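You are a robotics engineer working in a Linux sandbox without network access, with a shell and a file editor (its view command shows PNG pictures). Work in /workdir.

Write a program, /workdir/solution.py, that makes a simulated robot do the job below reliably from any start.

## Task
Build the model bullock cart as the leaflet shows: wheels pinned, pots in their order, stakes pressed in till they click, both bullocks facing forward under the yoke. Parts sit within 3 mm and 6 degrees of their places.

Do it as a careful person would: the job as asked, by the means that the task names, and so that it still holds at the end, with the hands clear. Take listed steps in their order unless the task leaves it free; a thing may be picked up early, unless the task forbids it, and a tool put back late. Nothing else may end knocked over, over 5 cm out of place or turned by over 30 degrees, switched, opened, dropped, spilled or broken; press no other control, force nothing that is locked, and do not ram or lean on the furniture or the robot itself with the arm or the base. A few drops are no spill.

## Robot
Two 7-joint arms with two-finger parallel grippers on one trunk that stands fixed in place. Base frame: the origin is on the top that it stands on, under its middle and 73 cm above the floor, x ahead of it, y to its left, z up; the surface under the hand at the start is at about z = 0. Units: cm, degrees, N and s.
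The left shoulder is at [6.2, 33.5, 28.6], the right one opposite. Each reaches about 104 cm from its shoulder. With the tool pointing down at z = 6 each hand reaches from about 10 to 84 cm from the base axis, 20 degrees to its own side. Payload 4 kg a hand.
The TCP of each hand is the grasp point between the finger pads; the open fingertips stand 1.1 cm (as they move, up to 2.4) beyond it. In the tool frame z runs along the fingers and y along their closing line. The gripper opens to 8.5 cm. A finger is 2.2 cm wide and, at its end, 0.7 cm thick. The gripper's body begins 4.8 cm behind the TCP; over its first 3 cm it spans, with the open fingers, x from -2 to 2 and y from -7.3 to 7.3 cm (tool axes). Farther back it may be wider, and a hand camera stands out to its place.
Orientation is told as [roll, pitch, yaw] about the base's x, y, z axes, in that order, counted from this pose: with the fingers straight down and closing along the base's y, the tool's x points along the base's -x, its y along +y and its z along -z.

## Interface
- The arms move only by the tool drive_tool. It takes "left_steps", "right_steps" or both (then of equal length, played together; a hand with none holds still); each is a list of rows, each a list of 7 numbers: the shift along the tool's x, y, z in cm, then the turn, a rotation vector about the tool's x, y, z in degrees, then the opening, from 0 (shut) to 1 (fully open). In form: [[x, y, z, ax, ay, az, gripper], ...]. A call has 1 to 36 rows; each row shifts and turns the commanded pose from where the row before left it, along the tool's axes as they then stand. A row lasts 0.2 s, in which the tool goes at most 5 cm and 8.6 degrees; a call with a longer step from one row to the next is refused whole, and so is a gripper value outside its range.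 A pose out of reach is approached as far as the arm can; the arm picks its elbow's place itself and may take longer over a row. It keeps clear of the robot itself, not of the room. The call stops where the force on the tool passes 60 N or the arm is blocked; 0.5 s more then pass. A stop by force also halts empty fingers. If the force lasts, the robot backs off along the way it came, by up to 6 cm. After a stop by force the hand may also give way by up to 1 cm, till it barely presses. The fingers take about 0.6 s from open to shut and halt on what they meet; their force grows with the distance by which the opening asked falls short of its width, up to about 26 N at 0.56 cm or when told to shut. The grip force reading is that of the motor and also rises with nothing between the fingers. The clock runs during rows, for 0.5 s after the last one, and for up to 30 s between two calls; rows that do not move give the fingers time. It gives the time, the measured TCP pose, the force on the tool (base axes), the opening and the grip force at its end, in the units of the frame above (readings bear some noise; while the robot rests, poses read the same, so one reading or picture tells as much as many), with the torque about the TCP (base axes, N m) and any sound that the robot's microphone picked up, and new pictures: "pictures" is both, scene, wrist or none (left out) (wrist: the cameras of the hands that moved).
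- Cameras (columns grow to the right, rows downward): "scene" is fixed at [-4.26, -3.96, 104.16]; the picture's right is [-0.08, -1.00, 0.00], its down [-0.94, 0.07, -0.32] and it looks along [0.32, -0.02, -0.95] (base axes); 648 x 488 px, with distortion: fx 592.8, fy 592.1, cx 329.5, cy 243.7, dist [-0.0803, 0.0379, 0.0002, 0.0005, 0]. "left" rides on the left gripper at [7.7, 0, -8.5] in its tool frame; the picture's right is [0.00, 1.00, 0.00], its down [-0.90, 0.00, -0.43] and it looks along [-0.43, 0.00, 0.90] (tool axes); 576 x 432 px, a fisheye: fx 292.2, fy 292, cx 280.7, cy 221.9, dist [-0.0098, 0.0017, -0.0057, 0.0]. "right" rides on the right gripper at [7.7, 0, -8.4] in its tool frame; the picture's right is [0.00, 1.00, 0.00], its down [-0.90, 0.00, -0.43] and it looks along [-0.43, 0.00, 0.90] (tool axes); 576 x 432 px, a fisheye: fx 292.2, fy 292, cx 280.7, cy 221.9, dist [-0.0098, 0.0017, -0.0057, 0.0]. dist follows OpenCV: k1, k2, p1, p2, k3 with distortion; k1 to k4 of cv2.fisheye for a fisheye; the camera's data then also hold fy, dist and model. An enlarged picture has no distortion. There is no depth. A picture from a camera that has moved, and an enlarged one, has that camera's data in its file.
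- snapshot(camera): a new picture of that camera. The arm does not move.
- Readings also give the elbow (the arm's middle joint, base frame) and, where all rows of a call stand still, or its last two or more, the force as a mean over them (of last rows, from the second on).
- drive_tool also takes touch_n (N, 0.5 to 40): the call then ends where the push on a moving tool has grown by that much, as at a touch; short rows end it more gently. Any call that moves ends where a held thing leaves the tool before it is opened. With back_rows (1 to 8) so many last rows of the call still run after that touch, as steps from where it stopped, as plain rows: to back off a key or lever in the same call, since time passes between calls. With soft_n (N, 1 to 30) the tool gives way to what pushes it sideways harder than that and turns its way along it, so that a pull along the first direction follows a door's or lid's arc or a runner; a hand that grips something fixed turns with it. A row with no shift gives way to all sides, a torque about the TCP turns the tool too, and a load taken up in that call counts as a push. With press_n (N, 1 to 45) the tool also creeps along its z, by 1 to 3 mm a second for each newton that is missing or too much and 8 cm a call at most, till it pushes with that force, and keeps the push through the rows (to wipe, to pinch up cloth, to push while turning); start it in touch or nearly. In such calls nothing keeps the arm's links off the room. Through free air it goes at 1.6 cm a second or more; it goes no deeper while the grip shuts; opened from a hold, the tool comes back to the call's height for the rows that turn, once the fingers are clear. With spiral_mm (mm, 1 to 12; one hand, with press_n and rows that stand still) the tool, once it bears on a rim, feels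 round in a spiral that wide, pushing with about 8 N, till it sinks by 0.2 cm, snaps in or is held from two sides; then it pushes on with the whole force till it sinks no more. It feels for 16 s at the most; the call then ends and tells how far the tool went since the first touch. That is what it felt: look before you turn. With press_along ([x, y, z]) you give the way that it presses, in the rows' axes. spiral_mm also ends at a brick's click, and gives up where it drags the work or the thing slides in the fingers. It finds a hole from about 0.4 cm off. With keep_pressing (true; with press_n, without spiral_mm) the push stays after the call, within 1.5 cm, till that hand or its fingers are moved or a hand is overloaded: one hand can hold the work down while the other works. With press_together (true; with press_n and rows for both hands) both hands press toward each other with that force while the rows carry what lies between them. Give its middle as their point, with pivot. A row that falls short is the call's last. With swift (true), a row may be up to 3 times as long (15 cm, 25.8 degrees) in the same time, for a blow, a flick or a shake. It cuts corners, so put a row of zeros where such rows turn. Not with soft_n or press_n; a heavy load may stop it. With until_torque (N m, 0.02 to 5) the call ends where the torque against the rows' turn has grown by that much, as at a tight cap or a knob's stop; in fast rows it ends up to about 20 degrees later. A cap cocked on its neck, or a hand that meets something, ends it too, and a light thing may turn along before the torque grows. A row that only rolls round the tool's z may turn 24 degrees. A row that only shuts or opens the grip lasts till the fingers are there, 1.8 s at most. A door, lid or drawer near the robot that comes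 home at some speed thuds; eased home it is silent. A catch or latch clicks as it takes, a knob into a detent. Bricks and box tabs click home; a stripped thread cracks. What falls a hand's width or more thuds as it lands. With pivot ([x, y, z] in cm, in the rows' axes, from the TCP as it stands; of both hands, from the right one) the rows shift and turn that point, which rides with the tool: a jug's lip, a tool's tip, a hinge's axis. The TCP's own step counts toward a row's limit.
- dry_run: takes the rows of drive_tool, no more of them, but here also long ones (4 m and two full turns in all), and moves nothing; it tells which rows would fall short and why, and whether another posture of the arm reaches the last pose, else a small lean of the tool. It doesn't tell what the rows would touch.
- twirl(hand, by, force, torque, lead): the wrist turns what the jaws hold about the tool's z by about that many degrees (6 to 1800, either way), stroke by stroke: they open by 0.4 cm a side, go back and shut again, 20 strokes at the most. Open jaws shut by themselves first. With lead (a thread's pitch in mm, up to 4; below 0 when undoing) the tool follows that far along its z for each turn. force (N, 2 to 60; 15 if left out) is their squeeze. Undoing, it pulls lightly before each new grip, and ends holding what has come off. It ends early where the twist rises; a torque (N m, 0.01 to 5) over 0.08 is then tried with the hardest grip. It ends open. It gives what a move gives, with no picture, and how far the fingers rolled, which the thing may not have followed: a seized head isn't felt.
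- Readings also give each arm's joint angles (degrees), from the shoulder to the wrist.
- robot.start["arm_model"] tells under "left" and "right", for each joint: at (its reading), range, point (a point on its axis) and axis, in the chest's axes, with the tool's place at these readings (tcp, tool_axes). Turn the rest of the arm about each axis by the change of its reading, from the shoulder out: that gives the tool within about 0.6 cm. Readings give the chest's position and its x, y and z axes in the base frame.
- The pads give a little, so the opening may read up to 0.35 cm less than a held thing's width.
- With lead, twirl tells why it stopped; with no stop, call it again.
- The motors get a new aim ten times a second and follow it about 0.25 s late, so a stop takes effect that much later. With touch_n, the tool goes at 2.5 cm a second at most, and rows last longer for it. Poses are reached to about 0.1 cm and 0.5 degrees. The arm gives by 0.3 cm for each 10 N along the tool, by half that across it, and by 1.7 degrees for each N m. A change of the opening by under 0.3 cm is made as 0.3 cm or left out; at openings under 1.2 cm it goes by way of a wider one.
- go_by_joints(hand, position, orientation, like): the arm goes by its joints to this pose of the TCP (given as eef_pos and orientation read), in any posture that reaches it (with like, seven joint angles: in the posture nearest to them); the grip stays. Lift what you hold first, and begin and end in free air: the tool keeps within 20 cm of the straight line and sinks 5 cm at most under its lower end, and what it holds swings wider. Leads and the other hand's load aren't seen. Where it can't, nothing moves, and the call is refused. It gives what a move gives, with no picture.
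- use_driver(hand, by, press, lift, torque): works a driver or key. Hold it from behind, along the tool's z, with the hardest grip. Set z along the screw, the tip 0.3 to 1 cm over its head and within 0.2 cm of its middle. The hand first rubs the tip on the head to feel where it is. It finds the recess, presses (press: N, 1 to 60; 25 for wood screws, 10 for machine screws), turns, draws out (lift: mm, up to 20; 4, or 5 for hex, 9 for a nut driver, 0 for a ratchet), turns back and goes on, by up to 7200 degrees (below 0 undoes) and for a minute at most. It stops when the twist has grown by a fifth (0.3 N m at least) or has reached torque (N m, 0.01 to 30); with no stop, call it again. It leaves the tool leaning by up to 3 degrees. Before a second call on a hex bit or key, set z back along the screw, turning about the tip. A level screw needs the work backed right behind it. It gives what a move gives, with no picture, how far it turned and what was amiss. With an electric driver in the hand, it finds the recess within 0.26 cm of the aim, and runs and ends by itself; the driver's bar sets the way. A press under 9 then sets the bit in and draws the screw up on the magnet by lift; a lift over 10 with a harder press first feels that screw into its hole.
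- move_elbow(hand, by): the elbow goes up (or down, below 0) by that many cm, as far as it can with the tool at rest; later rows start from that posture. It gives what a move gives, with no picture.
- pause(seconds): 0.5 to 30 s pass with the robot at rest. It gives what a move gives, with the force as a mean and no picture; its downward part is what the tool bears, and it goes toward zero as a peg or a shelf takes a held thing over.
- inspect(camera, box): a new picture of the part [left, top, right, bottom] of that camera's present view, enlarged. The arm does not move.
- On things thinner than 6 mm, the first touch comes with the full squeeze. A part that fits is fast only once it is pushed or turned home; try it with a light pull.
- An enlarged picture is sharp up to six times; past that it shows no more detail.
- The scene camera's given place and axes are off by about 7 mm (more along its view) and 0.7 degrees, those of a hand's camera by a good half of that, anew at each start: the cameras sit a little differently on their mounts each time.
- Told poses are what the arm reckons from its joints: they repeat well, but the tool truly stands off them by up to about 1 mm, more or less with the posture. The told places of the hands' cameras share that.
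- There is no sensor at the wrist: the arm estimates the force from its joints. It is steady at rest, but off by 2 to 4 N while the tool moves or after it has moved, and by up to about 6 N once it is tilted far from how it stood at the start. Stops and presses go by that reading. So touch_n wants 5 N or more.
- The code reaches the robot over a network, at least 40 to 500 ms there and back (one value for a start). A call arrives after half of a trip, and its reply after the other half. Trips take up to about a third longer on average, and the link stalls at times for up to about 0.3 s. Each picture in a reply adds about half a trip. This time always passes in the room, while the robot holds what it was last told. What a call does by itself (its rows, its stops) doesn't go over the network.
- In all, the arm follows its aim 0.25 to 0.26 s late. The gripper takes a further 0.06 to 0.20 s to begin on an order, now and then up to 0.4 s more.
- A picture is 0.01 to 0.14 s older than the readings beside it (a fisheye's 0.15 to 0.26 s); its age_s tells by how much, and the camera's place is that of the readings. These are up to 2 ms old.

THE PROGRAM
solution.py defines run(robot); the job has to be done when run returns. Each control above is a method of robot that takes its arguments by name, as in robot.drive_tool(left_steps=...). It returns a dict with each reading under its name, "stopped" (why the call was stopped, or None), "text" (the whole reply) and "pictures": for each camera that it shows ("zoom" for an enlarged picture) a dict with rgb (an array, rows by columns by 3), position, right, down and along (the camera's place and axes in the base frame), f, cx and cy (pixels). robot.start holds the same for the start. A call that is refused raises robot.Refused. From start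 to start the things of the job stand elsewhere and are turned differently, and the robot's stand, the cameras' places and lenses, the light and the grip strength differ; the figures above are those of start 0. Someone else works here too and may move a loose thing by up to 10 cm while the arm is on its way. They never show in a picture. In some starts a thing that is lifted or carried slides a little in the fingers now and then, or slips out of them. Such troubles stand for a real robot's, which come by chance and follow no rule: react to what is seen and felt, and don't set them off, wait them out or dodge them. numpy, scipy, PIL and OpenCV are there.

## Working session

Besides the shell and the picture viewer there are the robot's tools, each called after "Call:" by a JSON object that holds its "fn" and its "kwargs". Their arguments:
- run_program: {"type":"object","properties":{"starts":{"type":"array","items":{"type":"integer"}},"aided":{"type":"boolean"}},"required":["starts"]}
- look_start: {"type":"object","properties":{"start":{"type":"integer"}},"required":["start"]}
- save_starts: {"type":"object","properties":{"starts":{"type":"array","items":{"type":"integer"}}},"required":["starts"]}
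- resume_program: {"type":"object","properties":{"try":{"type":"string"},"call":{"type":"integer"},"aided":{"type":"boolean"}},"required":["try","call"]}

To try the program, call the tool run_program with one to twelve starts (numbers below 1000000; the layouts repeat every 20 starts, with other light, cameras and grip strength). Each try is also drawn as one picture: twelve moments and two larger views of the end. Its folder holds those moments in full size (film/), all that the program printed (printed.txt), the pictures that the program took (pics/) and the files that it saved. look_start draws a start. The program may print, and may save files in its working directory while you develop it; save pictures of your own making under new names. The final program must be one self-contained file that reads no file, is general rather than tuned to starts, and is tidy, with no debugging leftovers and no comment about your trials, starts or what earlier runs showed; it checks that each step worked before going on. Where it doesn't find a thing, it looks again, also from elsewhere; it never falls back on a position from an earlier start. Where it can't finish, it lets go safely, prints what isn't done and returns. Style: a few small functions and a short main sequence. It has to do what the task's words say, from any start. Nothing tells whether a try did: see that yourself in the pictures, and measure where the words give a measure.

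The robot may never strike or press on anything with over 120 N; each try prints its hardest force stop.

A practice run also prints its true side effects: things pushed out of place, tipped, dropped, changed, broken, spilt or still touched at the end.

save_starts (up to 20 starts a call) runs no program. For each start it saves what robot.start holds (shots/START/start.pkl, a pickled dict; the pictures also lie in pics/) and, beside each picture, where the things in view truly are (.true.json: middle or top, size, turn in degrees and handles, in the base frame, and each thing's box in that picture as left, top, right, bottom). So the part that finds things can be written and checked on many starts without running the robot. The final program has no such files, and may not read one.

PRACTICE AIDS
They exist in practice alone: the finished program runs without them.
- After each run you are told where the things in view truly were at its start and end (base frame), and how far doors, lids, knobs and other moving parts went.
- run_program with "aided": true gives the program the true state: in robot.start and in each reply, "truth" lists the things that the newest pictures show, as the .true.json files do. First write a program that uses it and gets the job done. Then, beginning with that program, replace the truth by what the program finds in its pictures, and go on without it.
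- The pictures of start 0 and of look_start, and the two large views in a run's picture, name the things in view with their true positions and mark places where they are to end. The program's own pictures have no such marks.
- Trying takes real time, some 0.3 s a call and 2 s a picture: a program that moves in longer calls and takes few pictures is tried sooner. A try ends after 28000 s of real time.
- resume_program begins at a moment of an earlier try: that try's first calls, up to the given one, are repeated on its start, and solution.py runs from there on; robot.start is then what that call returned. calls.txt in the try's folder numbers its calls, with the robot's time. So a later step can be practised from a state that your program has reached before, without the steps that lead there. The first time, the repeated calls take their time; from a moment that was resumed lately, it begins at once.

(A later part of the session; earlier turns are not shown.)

View /workdir/runs/009_start0/film.png

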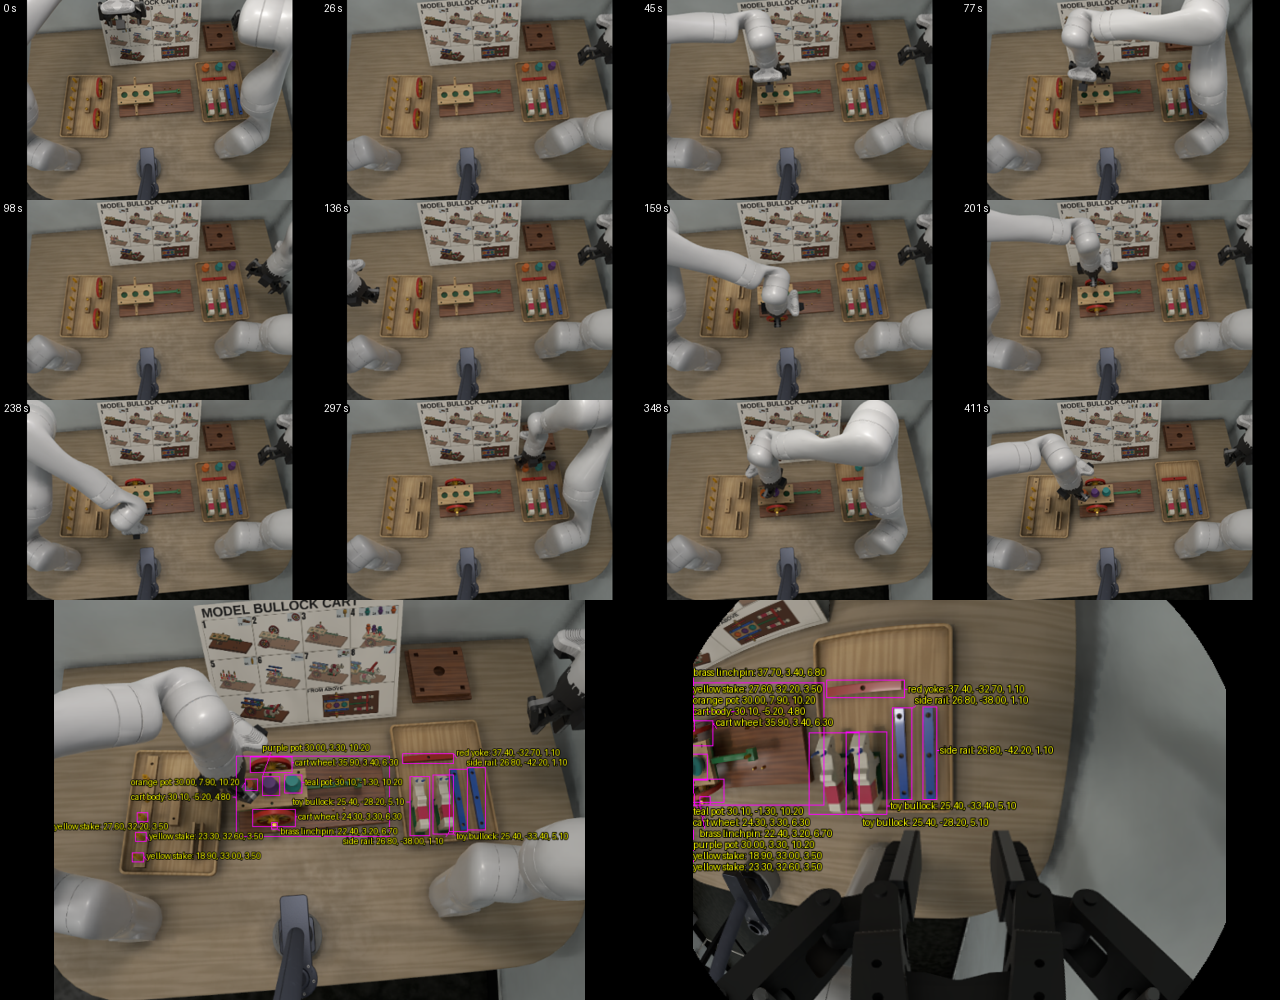

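```bash
cd /workdir && ls && cat build.sh && wc -l src/*.py dev/*.py && cat src/a_head.py src/b_shape.py src/c_parts.py
```

```text
__pycache__
build.sh
dev
pics
runs
shots
solution.py
src
start0
v
#!/bin/bash
cd /workdir; cat src/[a-z]_*.py "$@" > solution.py; python3 -m py_compile solution.py && wc -l solution.py
   62 src/a_head.py
  136 src/b_shape.py
  109 src/c_parts.py
  102 src/d_kinds.py
  164 src/e_view.py
   80 src/f_find.py
  134 src/g_arm.py
  133 src/h_plan.py
  111 src/i_site.py
  143 src/j_work.py
   63 dev/ba.py
   36 dev/base.py
   22 dev/cal1.py
   30 dev/col1.py
   48 dev/dims.py
   30 dev/explore1.py
   15 dev/find1.py
   37 dev/fit_cart.py
   47 dev/fit_fing.py
   64 dev/fit_parts.py
   59 dev/lib.py
   28 dev/meas.py
   16 dev/mos.py
   20 dev/plan1.py
   10 dev/show.py
   24 dev/survey.py
   12 dev/t1.py
    8 dev/t2.py
   47 dev/wrap.py
 1790 total
"""Builds the model bullock cart with two arms, guided by the hand cameras. Units: cm, degrees, N."""
import itertools
from dataclasses import dataclass, field, replace
from functools import cached_property, lru_cache

import cv2
import numpy as np
from scipy.ndimage import gaussian_filter1d, maximum_filter
from scipy.spatial import ConvexHull
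from scipy.spatial.distance import cdist
from scipy.spatial.transform import Rotation

X, Y, Z = np.eye(3)


class Trouble(Exception):
    """A step did not work."""


# ---------------------------------------------------------------- poses (4 x 4 matrices)

def unit(v):
    return v / np.maximum(np.linalg.norm(v, axis=-1, keepdims=True), 1e-9)


def frame(position=(0, 0, 0), axes=np.eye(3)):
    pose = np.eye(4)
    pose[:3, :3], pose[:3, 3] = axes, position
    return pose


def shift(x=0.0, y=0.0, z=0.0):
    return frame((x, y, z))


def turn(axis, degrees):
    return frame(axes=Rotation.from_rotvec(np.radians(degrees) * np.asarray(axis)).as_matrix())


def inverse(pose):
    return frame(-pose[:3, :3].T @ pose[:3, 3], pose[:3, :3].T)


def placed(pose, points):
    return np.asarray(points) @ pose[:3, :3].T + pose[:3, 3]


def nudged(pose, step):
    """The pose shifted by step[:3] and turned about its own origin by step[3:], along the outer axes."""
    return frame(pose[:3, 3] + step[:3], Rotation.from_rotvec(step[3:], degrees=True).as_matrix() @ pose[:3, :3])


def step_between(a, b):
    """The step that nudges pose a into pose b."""
    return np.r_[b[:3, 3] - a[:3, 3], Rotation.from_matrix(b[:3, :3] @ a[:3, :3].T).as_rotvec(degrees=True)]


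def angle_between(u, v):
    return np.degrees(np.arccos(np.clip(unit(u) @ unit(v), -1, 1)))


FINGERS_DOWN = turn(Y, 180)


# ---------------------------------------------------------------- shapes

# Each paint's hue, its tolerance (degrees) and its least strength, measured from the colour of bare wood.
HUES = {"red": (-10, 18, 0.35), "pink": (28, 12, 0.3), "purple": (74, 16, 0.3), "blue": (120, 16, 0.35),
        "teal": (171, 13, 0.3), "green": (-155, 18, 0.25), "yellow": (-77, 14, 0.33), "orange": (-44, 13, 0.33),
        "white": (130, 45, 0.08)}
PAINTS = ["plain", *HUES]


class Shape:
    """A rigid thing: points on its edges to match in pictures, and convex blocks that stand for its bulk."""

    def __init__(self, edges=np.zeros((0, 14)), blocks=()):
        self.edges, self.blocks = edges, list(blocks)
        self.points, self.tangents, self.side_a, self.side_b = (edges[:, i:i + 3] for i in (0, 3, 6, 9))
        self.paints, self.weights = edges[:, 12].astype(int), edges[:, 13]

    def __add__(self, other):
        return Shape(np.vstack([self.edges, other.edges]), self.blocks + other.blocks)

    def at(self, pose):
        directions = (self.edges[:, 3:12].reshape(-1, 3) @ pose[:3, :3].T).reshape(-1, 9)
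        edges = np.hstack([placed(pose, self.points), directions, self.edges[:, 12:]])
        return Shape(edges, [block.at(pose) for block in self.blocks])

    def bulk(self):
        return Shape(blocks=self.blocks)

    def corners(self):
        return np.vstack([block.corners for block in self.blocks])

    def coat(self, count=50):
        """Points just under the painted surface, each with its paint and weight."""
        painted = np.flatnonzero(self.paints)
        odds = self.weights[painted] / self.weights[painted].sum()
        picks = painted[np.searchsorted(np.cumsum(odds), (np.arange(count) + 0.5) / count)]
        points = self.points[picks] - 0.25 * unit(self.side_a[picks] + self.side_b[picks])
        return np.c_[points, self.paints[picks], np.full(count, 1 / count)]


class Block:
    """A convex solid."""

    def __init__(self, corners, planes=None):
        self.corners = np.asarray(corners, float)
        self.planes = np.unique(ConvexHull(self.corners).equations.round(4), axis=0) if planes is None else planes
        self.middle = (self.corners.min(0) + self.corners.max(0)) / 2
        self.radius = np.linalg.norm(self.corners - self.middle, axis=1).max()

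    def at(self, pose):
        return Block(placed(pose, self.corners), self.planes @ inverse(pose))

    def distance(self, points):
        """About how far the points lie outside; below zero inside."""
        return (points @ self.planes[:, :3].T + self.planes[:, 3]).max(1)

    def hides(self, points, eye):
        at_points = points @ self.planes[:, :3].T + self.planes[:, 3] + 0.02
        at_eye = self.planes[:, :3] @ eye + self.planes[:, 3] + 0.02
        crossing = at_points / np.where(np.abs(at_points - at_eye) < 1e-9, 1e-9, at_points - at_eye)
        enters = np.where(at_points > at_eye, crossing, 0).max(1)
        leaves = np.where(at_points <= at_eye, crossing, 1).min(1)
        return np.maximum(enters, 0) < np.minimum(leaves, 1)


def inside(points, blocks):
    return np.any([np.zeros(len(points), bool)] + [block.distance(points) < 0 for block in blocks], axis=0)


def together(shapes):
    return sum(shapes, Shape())


def mesh_edges(vertices, faces, paint, weight, spacing):
    """Points along every edge that two faces share, with the normals of both."""
    sides = {}
    for face in faces:
        ring = vertices[list(face)]
        normal = unit(np.cross(ring, np.roll(ring, -1, 0)).sum(0))
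        for pair in zip(face, face[1:] + face[:1]):
            sides.setdefault(tuple(sorted(pair)), []).append(normal)
    rows = []
    for (i, j), normals in sides.items():
        along = vertices[j] - vertices[i]
        length = np.linalg.norm(along)
        if len(normals) == 2 and length > 1e-6:
            count = int(length / spacing + 0.713) or 1
            share = weight * min(length / count / spacing, 1.0)
            for k in range(count):
                point = vertices[i] + along * (k + 0.5) / count
                rows.append(np.r_[point, along / length, normals[0], normals[1], PAINTS.index(paint), share])
    return np.array(rows)


def bands(rings, size):
    """Faces between successive rings of vertices."""
    return [(r * size + i, r * size + (i + 1) % size, (r + 1) * size + (i + 1) % size, (r + 1) * size + i)
            for r in range(rings - 1) for i in range(size)]


def circle(radius, z, sides):
    angles = np.arange(sides) * 2 * np.pi / sides
    return np.c_[radius * np.cos(angles), radius * np.sin(angles), np.full(sides, z)]


def lathe(profile, paint, cores=(), weight=1.0, sides=24, spacing=0.2):
    """A body of revolution about z. The (radius, z) profile has the material on its left;
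    each core (first, last) names a stretch of it that is convex."""
    vertices = np.vstack([circle(r, z, sides) for r, z in profile])
    blocks = [Block(np.vstack([circle(r, z, 12) for r, z in profile[a:b + 1]])) for a, b in cores]
    return Shape(mesh_edges(vertices, bands(len(profile), sides), paint, weight, spacing), blocks)


def prism(outline, low, high, paint, cores=None, weight=1.0, spacing=0.3):
    """An anticlockwise (x, y) outline drawn out along z; each core lists corners that span a convex piece."""
    n = len(outline)
    vertices = np.array([(x, y, z) for z in (low, high) for x, y in outline], float)
    faces = bands(2, n) + [tuple(range(n - 1, -1, -1)), tuple(range(n, 2 * n))]
    blocks = [Block(vertices[[i + k for i in core for k in (0, n)]]) for core in cores or [range(n)]]
    return Shape(mesh_edges(vertices, faces, paint, weight, spacing), blocks)


def box(xs, ys, zs, paint="plain", **style):
    return prism([(xs[0], ys[0]), (xs[1], ys[0]), (xs[1], ys[1]), (xs[0], ys[1])], *zs, paint, **style)


def hole(x, y, z, radius, paint="plain", **style):
    """The mouth of a hole in a face that looks up."""
    return lathe([(radius + 0.1, z), (radius, z), (radius + 0.1, z - 0.01)], paint, **style).at(shift(x, y))


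def peg(x, y, low, high, radius, paint="plain", **style):
    profile = [(radius, low), (radius, high - 0.3), (radius / 2, high), (0, high)]
    return lathe(profile, paint, [(0, 3)], sides=16, **style).at(shift(x, y))


# ---------------------------------------------------------------- the model's parts
# The cart's frame lies on the table under the middle of the deck: x forward, y to its left.
# Each part's frame is set so that the part goes home along its own -z.

DECK_Z, AXLE_Z, BOARD_Z, POLE_Z = 8.4, 6.2, 1.4, 8.0
WELL_XS, STAKE_XS, STAKE_Y, PIN_Y, WHEEL_Y = (-4.6, 0, 4.6), (-6, 0, 6), 3.2, 7.65, 5.7
BULLOCK_X, BULLOCK_Y, YOKE_X = 14.1, 3.8, 18.3
SIDES = (-1, 1)


def cart_shape():
    axle = [(0, -8.7), (0.4, -8.7), (0.6, -8.4), (0.6, 8.4), (0.4, 8.7), (0, 8.7)]
    pieces = [box((-7.95, 24.95), (-7.45, 7.45), (0, BOARD_Z - 0.05), weight=0.3, spacing=0.6),
              box((-7.5, 7.5), (-4, 4), (7.0, DECK_Z)),
              box((-0.9, 0.9), (-4.5, 4.5), (5.3, 7.0)).bulk(),
              box((-1.0, 1.0), (-2.5, 2.5), (BOARD_Z, 5.3)).bulk(),
              lathe(axle, "plain", [(0, 5)], weight=0.5, spacing=0.3).at(shift(z=AXLE_Z) @ turn(X, 90)),
              box((7.5, 17.5), (-0.48, 0.48), (7.1, POLE_Z - 0.02)),
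              box((17.5, 19.08), (-0.98, 0.98), (7.1, POLE_Z - 0.02)),
              peg(YOKE_X, 0, POLE_Z, 9.6, 0.3)]
    pieces += [hole(x, 0, DECK_Z, 1.33) for x in WELL_XS]
    for side in SIDES:
        pieces += [hole(x, side * STAKE_Y, DECK_Z, 0.32, sides=16, weight=2) for x in STAKE_XS]
        pieces += [hole(0, side * PIN_Y, AXLE_Z + 0.575, 0.24, sides=16, weight=2)]
        pieces += [peg(BULLOCK_X + x, side * BULLOCK_Y, BOARD_Z, 2.5, 0.275, weight=2) for x in (-1.2, 1.2)]
    return together(pieces)


def wheel_shape():
    rim = [(3.59, -0.53), (4.39, -0.53), (4.49, -0.42), (4.49, 0.42), (4.39, 0.53), (3.59, 0.53), (3.59, -0.53)]
    hub = [(0.65, -1.09), (1.1, -1.09), (1.1, 1.09), (0.65, 1.09), (0.65, -1.09)]
    felloe = box((3.65, 4.35), (-1.1, 1.1), (-0.52, 0.52)).bulk()
    spokes = Shape(blocks=[Block(np.vstack([circle(3.6, z, 12) for z in (-0.25, 0.25)]))])
    return together([lathe(rim, "red", sides=48, spacing=0.3), lathe(hub, "yellow", [(1, 2)]), spokes]
                    + [felloe.at(turn(Z, angle)) for angle in range(0, 360, 30)])


def pin_shape():
    profile = [(0, -1.6), (0.1, -1.6), (0.2, -1.33), (0.2, 0), (0.52, 0), (0.595, 0.08), (0.595, 1.05), (0.47, 1.2),
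               (0, 1.2)]
    return lathe(profile, "yellow", [(0, 3), (4, 8)], spacing=0.12)


def pot_shape(paint):
    profile = [(0, 0), (1.11, 0), (1.24, 0.19), (1.24, 1.05), (1.69, 1.99), (1.76, 2.29), (1.7, 2.67), (0.93, 3.8),
               (0.92, 4.25), (1.25, 4.62), (1.25, 4.98), (0, 4.98)]
    return lathe(profile, paint, [(0, 3), (3, 7), (7, 8), (8, 11)], sides=32)


def stake_shape():
    profile = [(0, -0.7), (0.17, -0.7), (0.31, -0.46), (0.31, 0), (0.595, 0), (0.595, 0.55), (0.52, 0.78),
               (0.595, 1.05), (0.595, 2.35), (0.52, 2.6), (0.595, 2.75), (0.595, 3.3), (0.275, 3.3), (0.275, 4.32),
               (0.14, 4.6), (0, 4.6)]
    return lathe(profile, "yellow", [(0, 3), (4, 11), (12, 15)], spacing=0.12)


def bar_shape(length, holes, paint):
    mouths = together(hole(x, 0, 0.5, 0.38, weight=2) for x in holes)
    bar = box((-length / 2, length / 2), (-0.7, 0.7), (-0.5, 0.5), paint)
    return (bar + mouths + mouths.at(turn(X, 180))).at(shift(z=0.5))


def bullock_shape():
    side = [(2.33, 0.5), (3.37, 0.5), (3.46, 2.85), (4.58, 3.44), (5.57, 4.85), (7.04, 4.52), (7.87, 5.0), (7.79, 5.62),
            (6.44, 7.25), (5.82, 7.28), (5.38, 6.22), (3.18, 6.2), (2.76, 7.15), (1.95, 7.28), (1.34, 6.26),
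            (-1.97, 6.08), (-3.11, 6.19), (-3.88, 5.52), (-3.7, 3.0), (-3.38, 0.5), (-2.33, 0.5), (-2.15, 2.52),
            (-1.66, 3.0), (1.58, 2.95), (2.24, 2.48)]
    cores = [(0, 1, 2, 23, 24), (18, 19, 20, 21, 22), (2, 3, 4, 10, 11, 14, 15, 16, 17, 18, 22, 23),
             (4, 5, 6, 7, 8, 9, 10), (11, 12, 13, 14)]
    horn = lathe([(0.2, 7.2), (0.09, 9.05)], "blue", [(0, 1)], sides=8).bulk()
    return together([prism(side, -0.96, 0.96, "plain", cores, weight=0.6).at(turn(X, 90)),
                     box((-2.0, 0.77), (-1.02, 1.02), (3.6, 6.34), "pink", weight=1.5),
                     box((-4, 4), (-1.13, 1.13), (0, 0.5), "green", weight=0.6),
                     horn.at(shift(6.05, 0.7)), horn.at(shift(6.05, -0.7))])


def fingertip_z(width):
    """How far the fingertips stand beyond the TCP; they swing out as they shut."""
    return 1.2 + np.sqrt(5.7 ** 2 - (width / 2 - 0.55) ** 2) - np.sqrt(5.7 ** 2 - 3.7 ** 2)


def finger_shape():
    """One finger, from the middle of its pad's tip."""
    corner = [(0.62 + 0.48 * np.cos(a), 0.48 * np.sin(a) - 0.48) for a in np.radians([0, 22.5, 45, 67.5, 90])]
    pad = prism([(-1.1, -3.75), (1.1, -3.75), *corner, *[(-x, z) for x, z in corner[::-1]]], -0.66, 0, "plain",
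                spacing=0.2)
    back = prism([(-3.2, 0.66), (-0.65, 0.66), (-0.65, 1.15), (-1.14, 1.345), (-3.2, 1.345)], -0.7, 0.7, "plain",
                 spacing=0.2)
    return pad.at(turn(X, 90)) + back.at(turn(Y, -90))


FINGER = finger_shape()
PALM = together([box((-2, 2), (-2.2, 2.2), (-7.5, -4.8)), box((-3.8, 3.8), (-4.2, 4.2), (-19, -7.5)),
                 box((-5.9, -3.6), (-1.5, 1.5), (-13, -8.0))]).bulk()
CAMERA_BOX = box((3.8, 9.6), (-1.6, 1.6), (-13.5, -8.0)).bulk()


@lru_cache
def gripper_shape(width):
    """The gripper at this opening, in the tool's frame, without its camera."""
    y, z = width / 2, fingertip_z(width)
    knuckle = Block([(x, *p) for x in (-1.5, 1.5) for p in ((y + 0.15, z - 3.2), (y + 1.45, z - 3.2), (0.5, -8), (2, -8))])
    elbow = 7.0 + 0.05 * y
    link = Block([(x, *p) for x in (-1.4, 1.4)
                  for p in ((y + 1, z - 3.7), (y + 3.1, z - 4.6), (elbow, z - 9.8), (3, -9))])
    finger = FINGER.at(shift(0, y, z)) + Shape(blocks=[knuckle, link])
    return finger + finger.at(turn(Z, 180)) + PALM
```

```bash
cd /workdir && cat src/d_kinds.py src/e_view.py src/f_find.py
```

```text
# ---------------------------------------------------------------- kinds of things

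TRAY_Z = 0.6
SUPPORTS = (TRAY_Z, 0.0, BOARD_Z, DECK_Z)
SPINS = [turn(Z, angle) for angle in range(0, 360, 15)]


@dataclass(eq=False)
class Kind:
    """What all things of one sort share."""
    name: str
    shape: Shape
    stored: np.ndarray                                  # how it stands at first, but for its place and heading
    fallen: list = field(default_factory=list)          # the other ways in which it can lie
    rack: Shape = Shape()                               # what holds it while it stands so
    twins: list = field(default_factory=lambda: [np.eye(4)])        # turns that leave it looking the same
    pinches: list = field(default_factory=list)         # places for the pads: z the way in, y the closing line
    width: float = 0.0                                  # between the pads
    entry: float = 0.0                                  # how far it slides into its seat
    coat: np.ndarray = None

    def __post_init__(self):
        self.coat = self.shape.coat() if self.coat is None else self.coat

    def rests(self):
        """One such thing in each of the ways in which it may be found, the first one as it is stored."""
        lowest = [placed(pose, self.shape.points)[:, 2].min() for pose in self.fallen]
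        return [Thing(self, self.stored, self.rack)] + [Thing(self, shift(z=z - low) @ pose) for z in SUPPORTS
                                                        for pose, low in zip(self.fallen, lowest)]


@dataclass(eq=False)
class Thing:
    kind: Kind
    pose: np.ndarray
    extra: Shape = Shape()                              # bulk that goes with it: its rack, or what is built on it

    @property
    def shape(self):
        return self.kind.shape + self.extra

    @property
    def blocks(self):
        return [block.at(self.pose) for block in self.shape.blocks]

    @property
    def coat(self):
        """The points of its coat that lie open, where they are now."""
        coat = self.kind.coat[~inside(self.kind.coat[:, :3], self.extra.blocks)]
        return np.c_[placed(self.pose, coat[:, :3]), coat[:, 3], coat[:, 4] / coat[:, 4].clip(0).sum()]


def pattern(paint, painted, bare):
    """A coat made of points that show the paint and points that do not."""
    return np.array([(*point, PAINTS.index(paint), sign / len(painted))
                     for points, sign in ((painted, 1), (bare, -1)) for point in points])


def bar_kind(name, length, holes, paint, pinch_xs):
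    twins = [shift(z=0.5) @ turn(Z, a) @ turn(X, b) @ shift(z=-0.5) for a in (0, 180) for b in (0, 180)]
    return Kind(name, bar_shape(length, holes, paint), shift(z=TRAY_Z), [np.eye(4), turn(X, 90)], twins=twins,
                pinches=[shift(x, 0, 0.9) @ FINGERS_DOWN for x in pinch_xs], width=1.4,
                entry=1.3 if len(holes) > 1 else 1.6)


def pot_kind(paint):
    return Kind(paint + " pot", pot_shape(paint), shift(z=TRAY_Z), [np.eye(4), turn(Y, 77), turn(Y, 101), turn(Y, 180)],
                twins=SPINS, pinches=[shift(z=4.75) @ FINGERS_DOWN], width=2.5, entry=0.8)


def cart_kind():
    green = [(x, 0, POLE_Z) for x in np.arange(8, 19, 0.5)] + [(x, y, 8.2) for x in WELL_XS for y in (-0.6, 0, 0.6)]
    bare = [(x, 0, DECK_Z) for x in (-6.8, -2.3, 2.3, 6.4, 6.8)] + [(x, 0, POLE_Z) for x in (19.8, 20.2, 20.6)]
    return Kind("cart", cart_shape(), shift(z=0.04), coat=pattern("green", green, bare))


def leaflet_kind():
    sheet = box((0.7, 30.5), (-21, 21), (-0.3, 0), spacing=0.6).at(LEAFLET_SLOPE)
    margins = [(1.2, y, 0) for y in np.linspace(-20, 20, 16)] + [(x, y, 0) for x in (3, 6, 9) for y in (-20, 20)]
    beside = [(x, y, 0) for x in (0.5, 2, 4) for y in (-22.5, 22.5)] + [(-1.2, y, 0) for y in np.linspace(-20, 20, 16)]
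    return Kind("leaflet", sheet + Shape(blocks=[Block([*sheet.corners(), (18, -21, 0), (18, 21, 0)])]), np.eye(4),
                coat=pattern("white", placed(LEAFLET_SLOPE, margins), beside))


LEAFLET_SLOPE = turn(Y, -60)
LEAFLET = leaflet_kind()
CART = cart_kind()
WHEEL = Kind("wheel", wheel_shape(), shift(z=5.1) @ turn(X, 90), [np.eye(4), turn(X, 90)],
             box((-3.6, 3.6), (-5.1, -2.2), (-1.9, 1.9)).bulk(), SPINS + [spin @ turn(X, 180) for spin in SPINS],
             [shift(x=4.1) @ turn(Y, -90) @ turn(Z, 90)], 1.06, 4.1)
PIN = Kind("linchpin", pin_shape(), shift(z=2.4), [turn(Y, 90), turn(Y, 180)], box((-1.3, 1.3), (-1.3, 1.3), (-2.4, 0)).bulk(),
           SPINS, [shift(z=0.9) @ FINGERS_DOWN], 1.19, 1.6)
STAKE = Kind("stake", stake_shape(), shift(z=1.5), [turn(Y, 90)], box((-1.3, 1.3), (-1.3, 1.3), (-1.5, 0)).bulk(),
             SPINS, [shift(z=2.3) @ FINGERS_DOWN], 1.19, 0.7)
POTS = {paint: pot_kind(paint) for paint in ("orange", "purple", "teal")}
RAIL = bar_kind("rail", 14.4, STAKE_XS, "blue", (2.3, 6.4))
YOKE = bar_kind("yoke", 11.6, [0], "red", [0])
BULLOCK = Kind("bullock", bullock_shape(), shift(z=TRAY_Z), [np.eye(4), turn(X, 90), turn(X, -90)],
               pinches=[shift(x, 0, z) @ FINGERS_DOWN for x, z in ((-0.6, 5.7), (2.4, 6.2), (4.3, 5.7))], width=2.0, entry=1.1)
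KIT = {WHEEL: 2, BULLOCK: 2, RAIL: 2, YOKE: 1, **dict.fromkeys(POTS.values(), 1), STAKE: 6, PIN: 2}


# ---------------------------------------------------------------- pictures

class View:
    """One picture from a hand's camera, with the tool's pose and the jaws' width at that moment."""

    def __init__(self, picture, tool, mount, width=0.0, tint=np.ones(3)):
        self.picture, self.tool, self.width, self.tint = picture, tool, width, tint
        self.pose = tool @ mount
        self.rgb = np.asarray(picture["rgb"], np.float32)
        self.focal = np.array([picture["f"], picture.get("fy", picture["f"])])
        self.centre = np.array([picture["cx"], picture["cy"]])
        self.bend = np.asarray(picture["dist"], float) if picture.get("model") == "fisheye" else None
        self.size = np.array(self.rgb.shape[1::-1])

    @cached_property
    def paints(self):
        """For each paint, how surely each pixel shows it; in place of "plain", whether the pixel shows anything."""
        shades = cv2.GaussianBlur(self.rgb, (0, 0), 0.8) / np.float32(self.tint) + 0.05
        chroma = np.log(shades[..., 0] / shades[..., 1]) + 1j * np.log(shades[..., 2] / shades[..., 1])
        hue, strength, lit = np.angle(chroma, deg=True), np.abs(chroma), np.clip(shades.max(2) / 0.15 - 1.7, 0, 1)
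        maps = [lit * np.clip(2 - np.abs((hue - middle + 180) % 360 - 180) / tolerance * 1.4, 0, 1)
                * np.clip(strength / least * 1.5 - 1, 0, 1) for middle, tolerance, least in HUES.values()]
        return np.float32([lit, *maps])

    def pixels(self, points):
        """Where points given in the camera's own frame appear."""
        if self.bend is None:
            return points[..., :2] / np.maximum(points[..., 2:], 1e-3) * self.focal + self.centre
        off_axis = np.maximum(np.hypot(points[..., 0], points[..., 1]), 1e-9)
        angle = np.minimum(np.arctan2(off_axis, points[..., 2]), 1.5)
        bent = angle * np.polyval([*self.bend[::-1], 1], angle ** 2)
        return points[..., :2] * (bent / off_axis)[..., None] * self.focal + self.centre

    def project(self, points):
        return self.pixels(placed(inverse(self.pose), points))

    def rays(self, pixels):
        flat = (np.asarray(pixels, float).reshape(-1, 2) - self.centre) / self.focal
        if self.bend is not None:
            flat = cv2.fisheye.undistortPoints(flat[:, None], np.eye(3), self.bend)[:, 0]
        return unit(np.c_[flat, np.ones(len(flat))]) @ self.pose[:3, :3].T

    def on_level(self, pixels, z):
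        """The points at height z that the pixels show."""
        rays, eye = self.rays(pixels), self.pose[:3, 3]
        return eye + rays * (z - eye[2]) / np.minimum(rays[:, 2:], -1e-3)

    def shows(self, pixels, margin=3):
        inside = ((pixels > margin) & (pixels < self.size - 1 - margin)).all(-1)
        return inside if self.bend is None else inside & (np.linalg.norm(pixels - self.centre, axis=-1) < 305)


def sample(image, pixels, border=cv2.BORDER_REPLICATE):
    """The image between its pixels; pixels has the shape (rows, columns, 2)."""
    return cv2.remap(image, np.asarray(pixels, np.float32), None, cv2.INTER_LINEAR, borderMode=border)


def hidden(points, eye, blocks):
    result = np.zeros(len(points), bool)
    sight = unit(points - eye)
    for block in blocks:
        offset = block.middle - eye
        near = np.flatnonzero(~result & (offset @ offset - (sight @ offset) ** 2 < block.radius ** 2))
        if len(near):
            result[near] = block.hides(points[near], eye)
    return result


class Outline:
    """The edge points of a shape that a view shows, with their pixels and the pixel directions across them."""

    def __init__(self, view, shape, pose, hiders=()):
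        to_camera = inverse(view.pose) @ pose
        eye = inverse(to_camera)[:3, 3]
        sight = unit(eye - shape.points)
        facing_a, facing_b = (shape.side_a * sight).sum(1), (shape.side_b * sight).sum(1)
        rim = facing_a * facing_b < 0
        crease = (np.minimum(facing_a, facing_b) > 0.15) & ((shape.side_a * shape.side_b).sum(1) < 0.6)
        keep = np.flatnonzero((rim | crease) & (np.abs((shape.tangents * sight).sum(1)) < 0.93))
        keep = keep[view.shows(view.pixels(placed(to_camera, shape.points[keep])))]
        outward = unit(shape.side_a[keep] + shape.side_b[keep])
        lifted = shape.points[keep] + 0.04 * outward
        own, covered = hidden(lifted, eye, shape.blocks), hidden(placed(pose, lifted), view.pose[:3, 3], hiders)
        self.covered = shape.weights[keep] @ (covered & ~own & rim[keep] & (shape.paints[keep] > 0))
        keep, lifted = keep[~own & ~covered], lifted[~own & ~covered]
        self.view, self.points, self.rim = view, shape.points[keep], rim[keep]
        self.paints, self.weights = shape.paints[keep], shape.weights[keep]
        local = placed(to_camera, self.points)
        self.pixels = view.pixels(local)
        self.along = unit(view.pixels(local + 0.02 * shape.tangents[keep] @ to_camera[:3, :3].T) - self.pixels)
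        self.across = self.along[:, ::-1] * [1, -1]
        inward = ((view.pixels(placed(to_camera, lifted)) - self.pixels) * self.across).sum(1) < 0
        self.across[inward] *= -1
        self.scale = view.focal[0] / np.linalg.norm(local, axis=1)

    def find_edges(self, reach):
        """For each point, the four clearest picture edges within reach (cm): their offsets (pixels) and clarity."""
        span = int(np.clip(reach * np.median(self.scale), 3, 40)) + 3
        offsets = np.arange(-span, span + 0.1, 0.5)
        line = self.pixels[:, None] + offsets[:, None] * self.across[:, None]
        colours = sum(sample(self.view.rgb, line + k * self.along[:, None]) for k in (-1.2, 0, 1.2)) / 3
        slope = np.linalg.norm(gaussian_filter1d(colours, 1.6, axis=1, order=1), axis=2) * 2
        before, here, after = slope[:, :-2], slope[:, 1:-1], slope[:, 2:]
        peaks = np.where((here >= before) & (here > after), here, 0)
        best = np.argsort(-peaks, axis=1)[:, :4]
        before, here, after, peaks = (np.take_along_axis(a, best, 1) for a in (before, here, after, peaks))
        self.found = offsets[1:-1][best] + 0.25 * (before - after) / np.minimum(before - 2 * here + after, -1e-6)
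        self.clarity = peaks ** 2 / (peaks ** 2 + 6.0 ** 2 + (0.4 * peaks[:, :1]) ** 2)

    def contrast(self):
        """For each point of the painted silhouette, how well its paint fills the inside and stops at the edge."""
        chosen = np.flatnonzero(self.rim & (self.paints > 0))
        step = self.across[chosen] * np.maximum(0.2 * self.scale[chosen, None], 2)
        columns, rows = np.clip(self.pixels[chosen] + [-step, step], 0, self.view.size - 1).round().astype(int).T
        inside, outside = self.view.paints[self.paints[chosen, None], rows, columns].T
        return inside * (1 - 0.7 * outside), self.weights[chosen]

    def offsets(self, to_camera):
        """How far the points move across their edges when the shape stands at to_camera instead."""
        return ((self.view.pixels(placed(to_camera, self.points)) - self.pixels) * self.across).sum(1)

    def pull(self, offsets, slack):
        """The gap to the likeliest picture edge for each point, and how far it can be trusted."""
        gaps = self.found - offsets[:, None]
        width = np.hypot(slack * self.scale, 0.6)[:, None]
        likely = self.clarity * np.exp(-0.5 * (gaps / width) ** 2)
        best = likely.argmax(1)[:, None]
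        return np.take_along_axis(gaps, best, 1)[:, 0], np.take_along_axis(likely, best, 1)[:, 0]


def align(sights, relate, leeway, reach=0.25):
    """Finds the numbers x, each within about its leeway of zero, that lay shapes onto their pictures' edges.

    sights lists (view, shape, hiders); relate(x) gives for each the poses (of the camera, of the shape).
    Returns x and the share of edge points that agree."""
    leeway = np.asarray(leeway, float)
    x, agreement = np.zeros(len(leeway)), 0.0
    probes = np.vstack([np.zeros(len(x)), 1e-3 * np.eye(len(x))])
    for slack in (reach, reach / 2, min(reach / 4, 0.06), 0.025):
        outlines, used = [], []
        for k, ((view, shape, hiders), (camera, pose)) in enumerate(zip(sights, relate(x))):
            outline = Outline(view, shape, view.pose @ inverse(camera) @ pose, hiders)
            if len(outline.points) > 3:
                outline.find_edges(2 * slack)
                outlines.append(outline)
                used.append(k)
        if not outlines:
            return x, 0.0
        moves = np.array([np.concatenate([o.offsets(inverse(pairs[k][0]) @ pairs[k][1]) for o, k in zip(outlines, used)])
                          for pairs in map(relate, x + probes)])
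        slopes, start = (moves[1:] - moves[0]).T / 1e-3, x
        weights = np.concatenate([o.weights for o in outlines])
        noise = np.concatenate([np.hypot(0.04 * o.scale, 0.8) for o in outlines])
        ends = np.cumsum([len(o.points) for o in outlines])[:-1]
        for width in slack * np.array([1, 1, 0.8, 0.8, 0.6, 0.6]):
            pulls = [o.pull(part, width) for o, part in zip(outlines, np.split(slopes @ (x - start), ends))]
            gaps, trust = (np.concatenate(column) for column in zip(*pulls))
            weighted = slopes.T * (weights * trust / noise ** 2)
            information = weighted @ slopes + np.diag(leeway ** -2)
            x = x + np.linalg.solve(information, weighted @ gaps - x / leeway ** 2)
        agreement = weights @ np.minimum(trust / 0.4, 1) / weights.sum()
    return x, agreement


# ---------------------------------------------------------------- finding things

CELL, BORDER = 0.3, 110
FLOOR_PLAN = np.stack(np.meshgrid(np.arange(2, 68, CELL), np.arange(-70, 58, CELL), indexing="ij"), -1)
AT_REST = (0.5, 0.5, 0.03, 0.2, 0.2, 8)


def hiders_for(view, blocks):
    return blocks + [block.at(view.tool) for block in gripper_shape(round(view.width, 1)).blocks]


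def likeness(sights, poses):
    """How well a shape's paints fill its silhouette in its views, from 0 to 1."""
    if not sights[0][1].paints.any():
        return 1.0
    outlines = [Outline(view, shape, pose, hiders) for (view, shape, hiders), pose in zip(sights, poses)]
    marks, weights = (np.concatenate(column) for column in zip(*(outline.contrast() for outline in outlines)))
    return marks @ weights / (weights.sum() + 0.25 * sum(outline.covered for outline in outlines) + 3)


def fit(views, thing, blocks, leeway=AT_REST, reach=0.4):
    """Lays a thing's edges onto the views. Returns a mark from 0 to 1, and the thing where it fits."""
    sights = [(view, thing.shape, hiders_for(view, blocks)) for view in views]
    step, agreement = align(sights, lambda x: [(view.pose, nudged(thing.pose, x)) for view in views], leeway, reach)
    pose = nudged(thing.pose, step)
    return agreement * likeness(sights, [pose] * len(views)), replace(thing, pose=pose)


def overlaps(thing, blocks):
    return inside(thing.coat[:, :3], blocks).mean() > 0.25


class Survey:
    """The paints that several views show, gathered level by level over the table."""

    def __init__(self, views):
        self.views = views
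        self.pixels, self.layer = lru_cache(1)(self.pixels), lru_cache(150)(self.layer)

    def pixels(self, level):
        points = np.dstack([FLOOR_PLAN, np.full(FLOOR_PLAN.shape[:2], level * CELL)])
        return [np.float32(view.project(points)) for view in self.views]

    def layer(self, paint, level):
        painted, seen = (sum(sample(view.paints[k], pixels, cv2.BORDER_CONSTANT)
                             for view, pixels in zip(self.views, self.pixels(level))) for k in (paint, 0))
        return np.pad(cv2.GaussianBlur(painted / (seen + 0.5), (0, 0), 0.6), BORDER)

    def hints(self, thing):
        """The likeliest places and headings for a thing that rests as this one does, each with a mark."""
        coat = thing.coat[np.argsort(thing.coat[:, 2])]
        middle = np.r_[(coat.min(0) + coat.max(0))[:2] / 2, 0]
        spread = np.linalg.norm(coat[:, :2] - middle[:2], axis=1).max()
        upright = len(thing.kind.twins) >= len(SPINS) and abs(thing.pose[2, 2]) > 0.99
        headings = [0] if upright else np.linspace(0, 360, 2 * int(np.clip(6 * spread, 12, 60)), endpoint=False)
        layers = [self.layer(int(paint), round(z / CELL)) for z, paint in coat[:, 2:4]]
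        rows, columns = FLOOR_PLAN.shape[:2]
        marks = np.zeros((len(headings), rows, columns), np.float32)
        for total, heading in zip(marks, headings):
            cells = np.round(placed(turn(Z, heading), coat[:, :3] - middle)[:, :2] / CELL).astype(int) + BORDER
            for layer, (i, j), weight in zip(layers, cells, coat[:, 4]):
                cv2.scaleAdd(layer[i:i + rows, j:j + columns], weight, total, total)
        peaks = np.argwhere((marks > 0.2) & (marks == maximum_filter(marks, (5, 7, 7), mode="wrap")))
        return [(marks[h, i, j],
                 replace(thing, pose=shift(*FLOOR_PLAN[i, j]) @ turn(Z, headings[h]) @ shift(*-middle) @ thing.pose))
                for h, i, j in peaks[np.argsort(-marks[tuple(peaks.T)])[:60]]]

    def find(self, rests, count, blocks, leeway=AT_REST):
        """Up to so many things that rest in one of these ways and stand clear of the blocks."""
        hints = sorted((hint for rest in rests for hint in self.hints(rest)), key=lambda hint: -hint[0])
        free = itertools.islice((thing for _, thing in hints if not overlaps(thing, blocks)), 6 * count + 3 * len(rests))
        things = []
        for mark, thing in sorted((fit(self.views, hint, blocks, leeway) for hint in free), key=lambda pair: -pair[0]):
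            if not overlaps(thing, blocks):
                thing.mark = mark
                things.append(thing)
                blocks = blocks + thing.blocks
        return things
```

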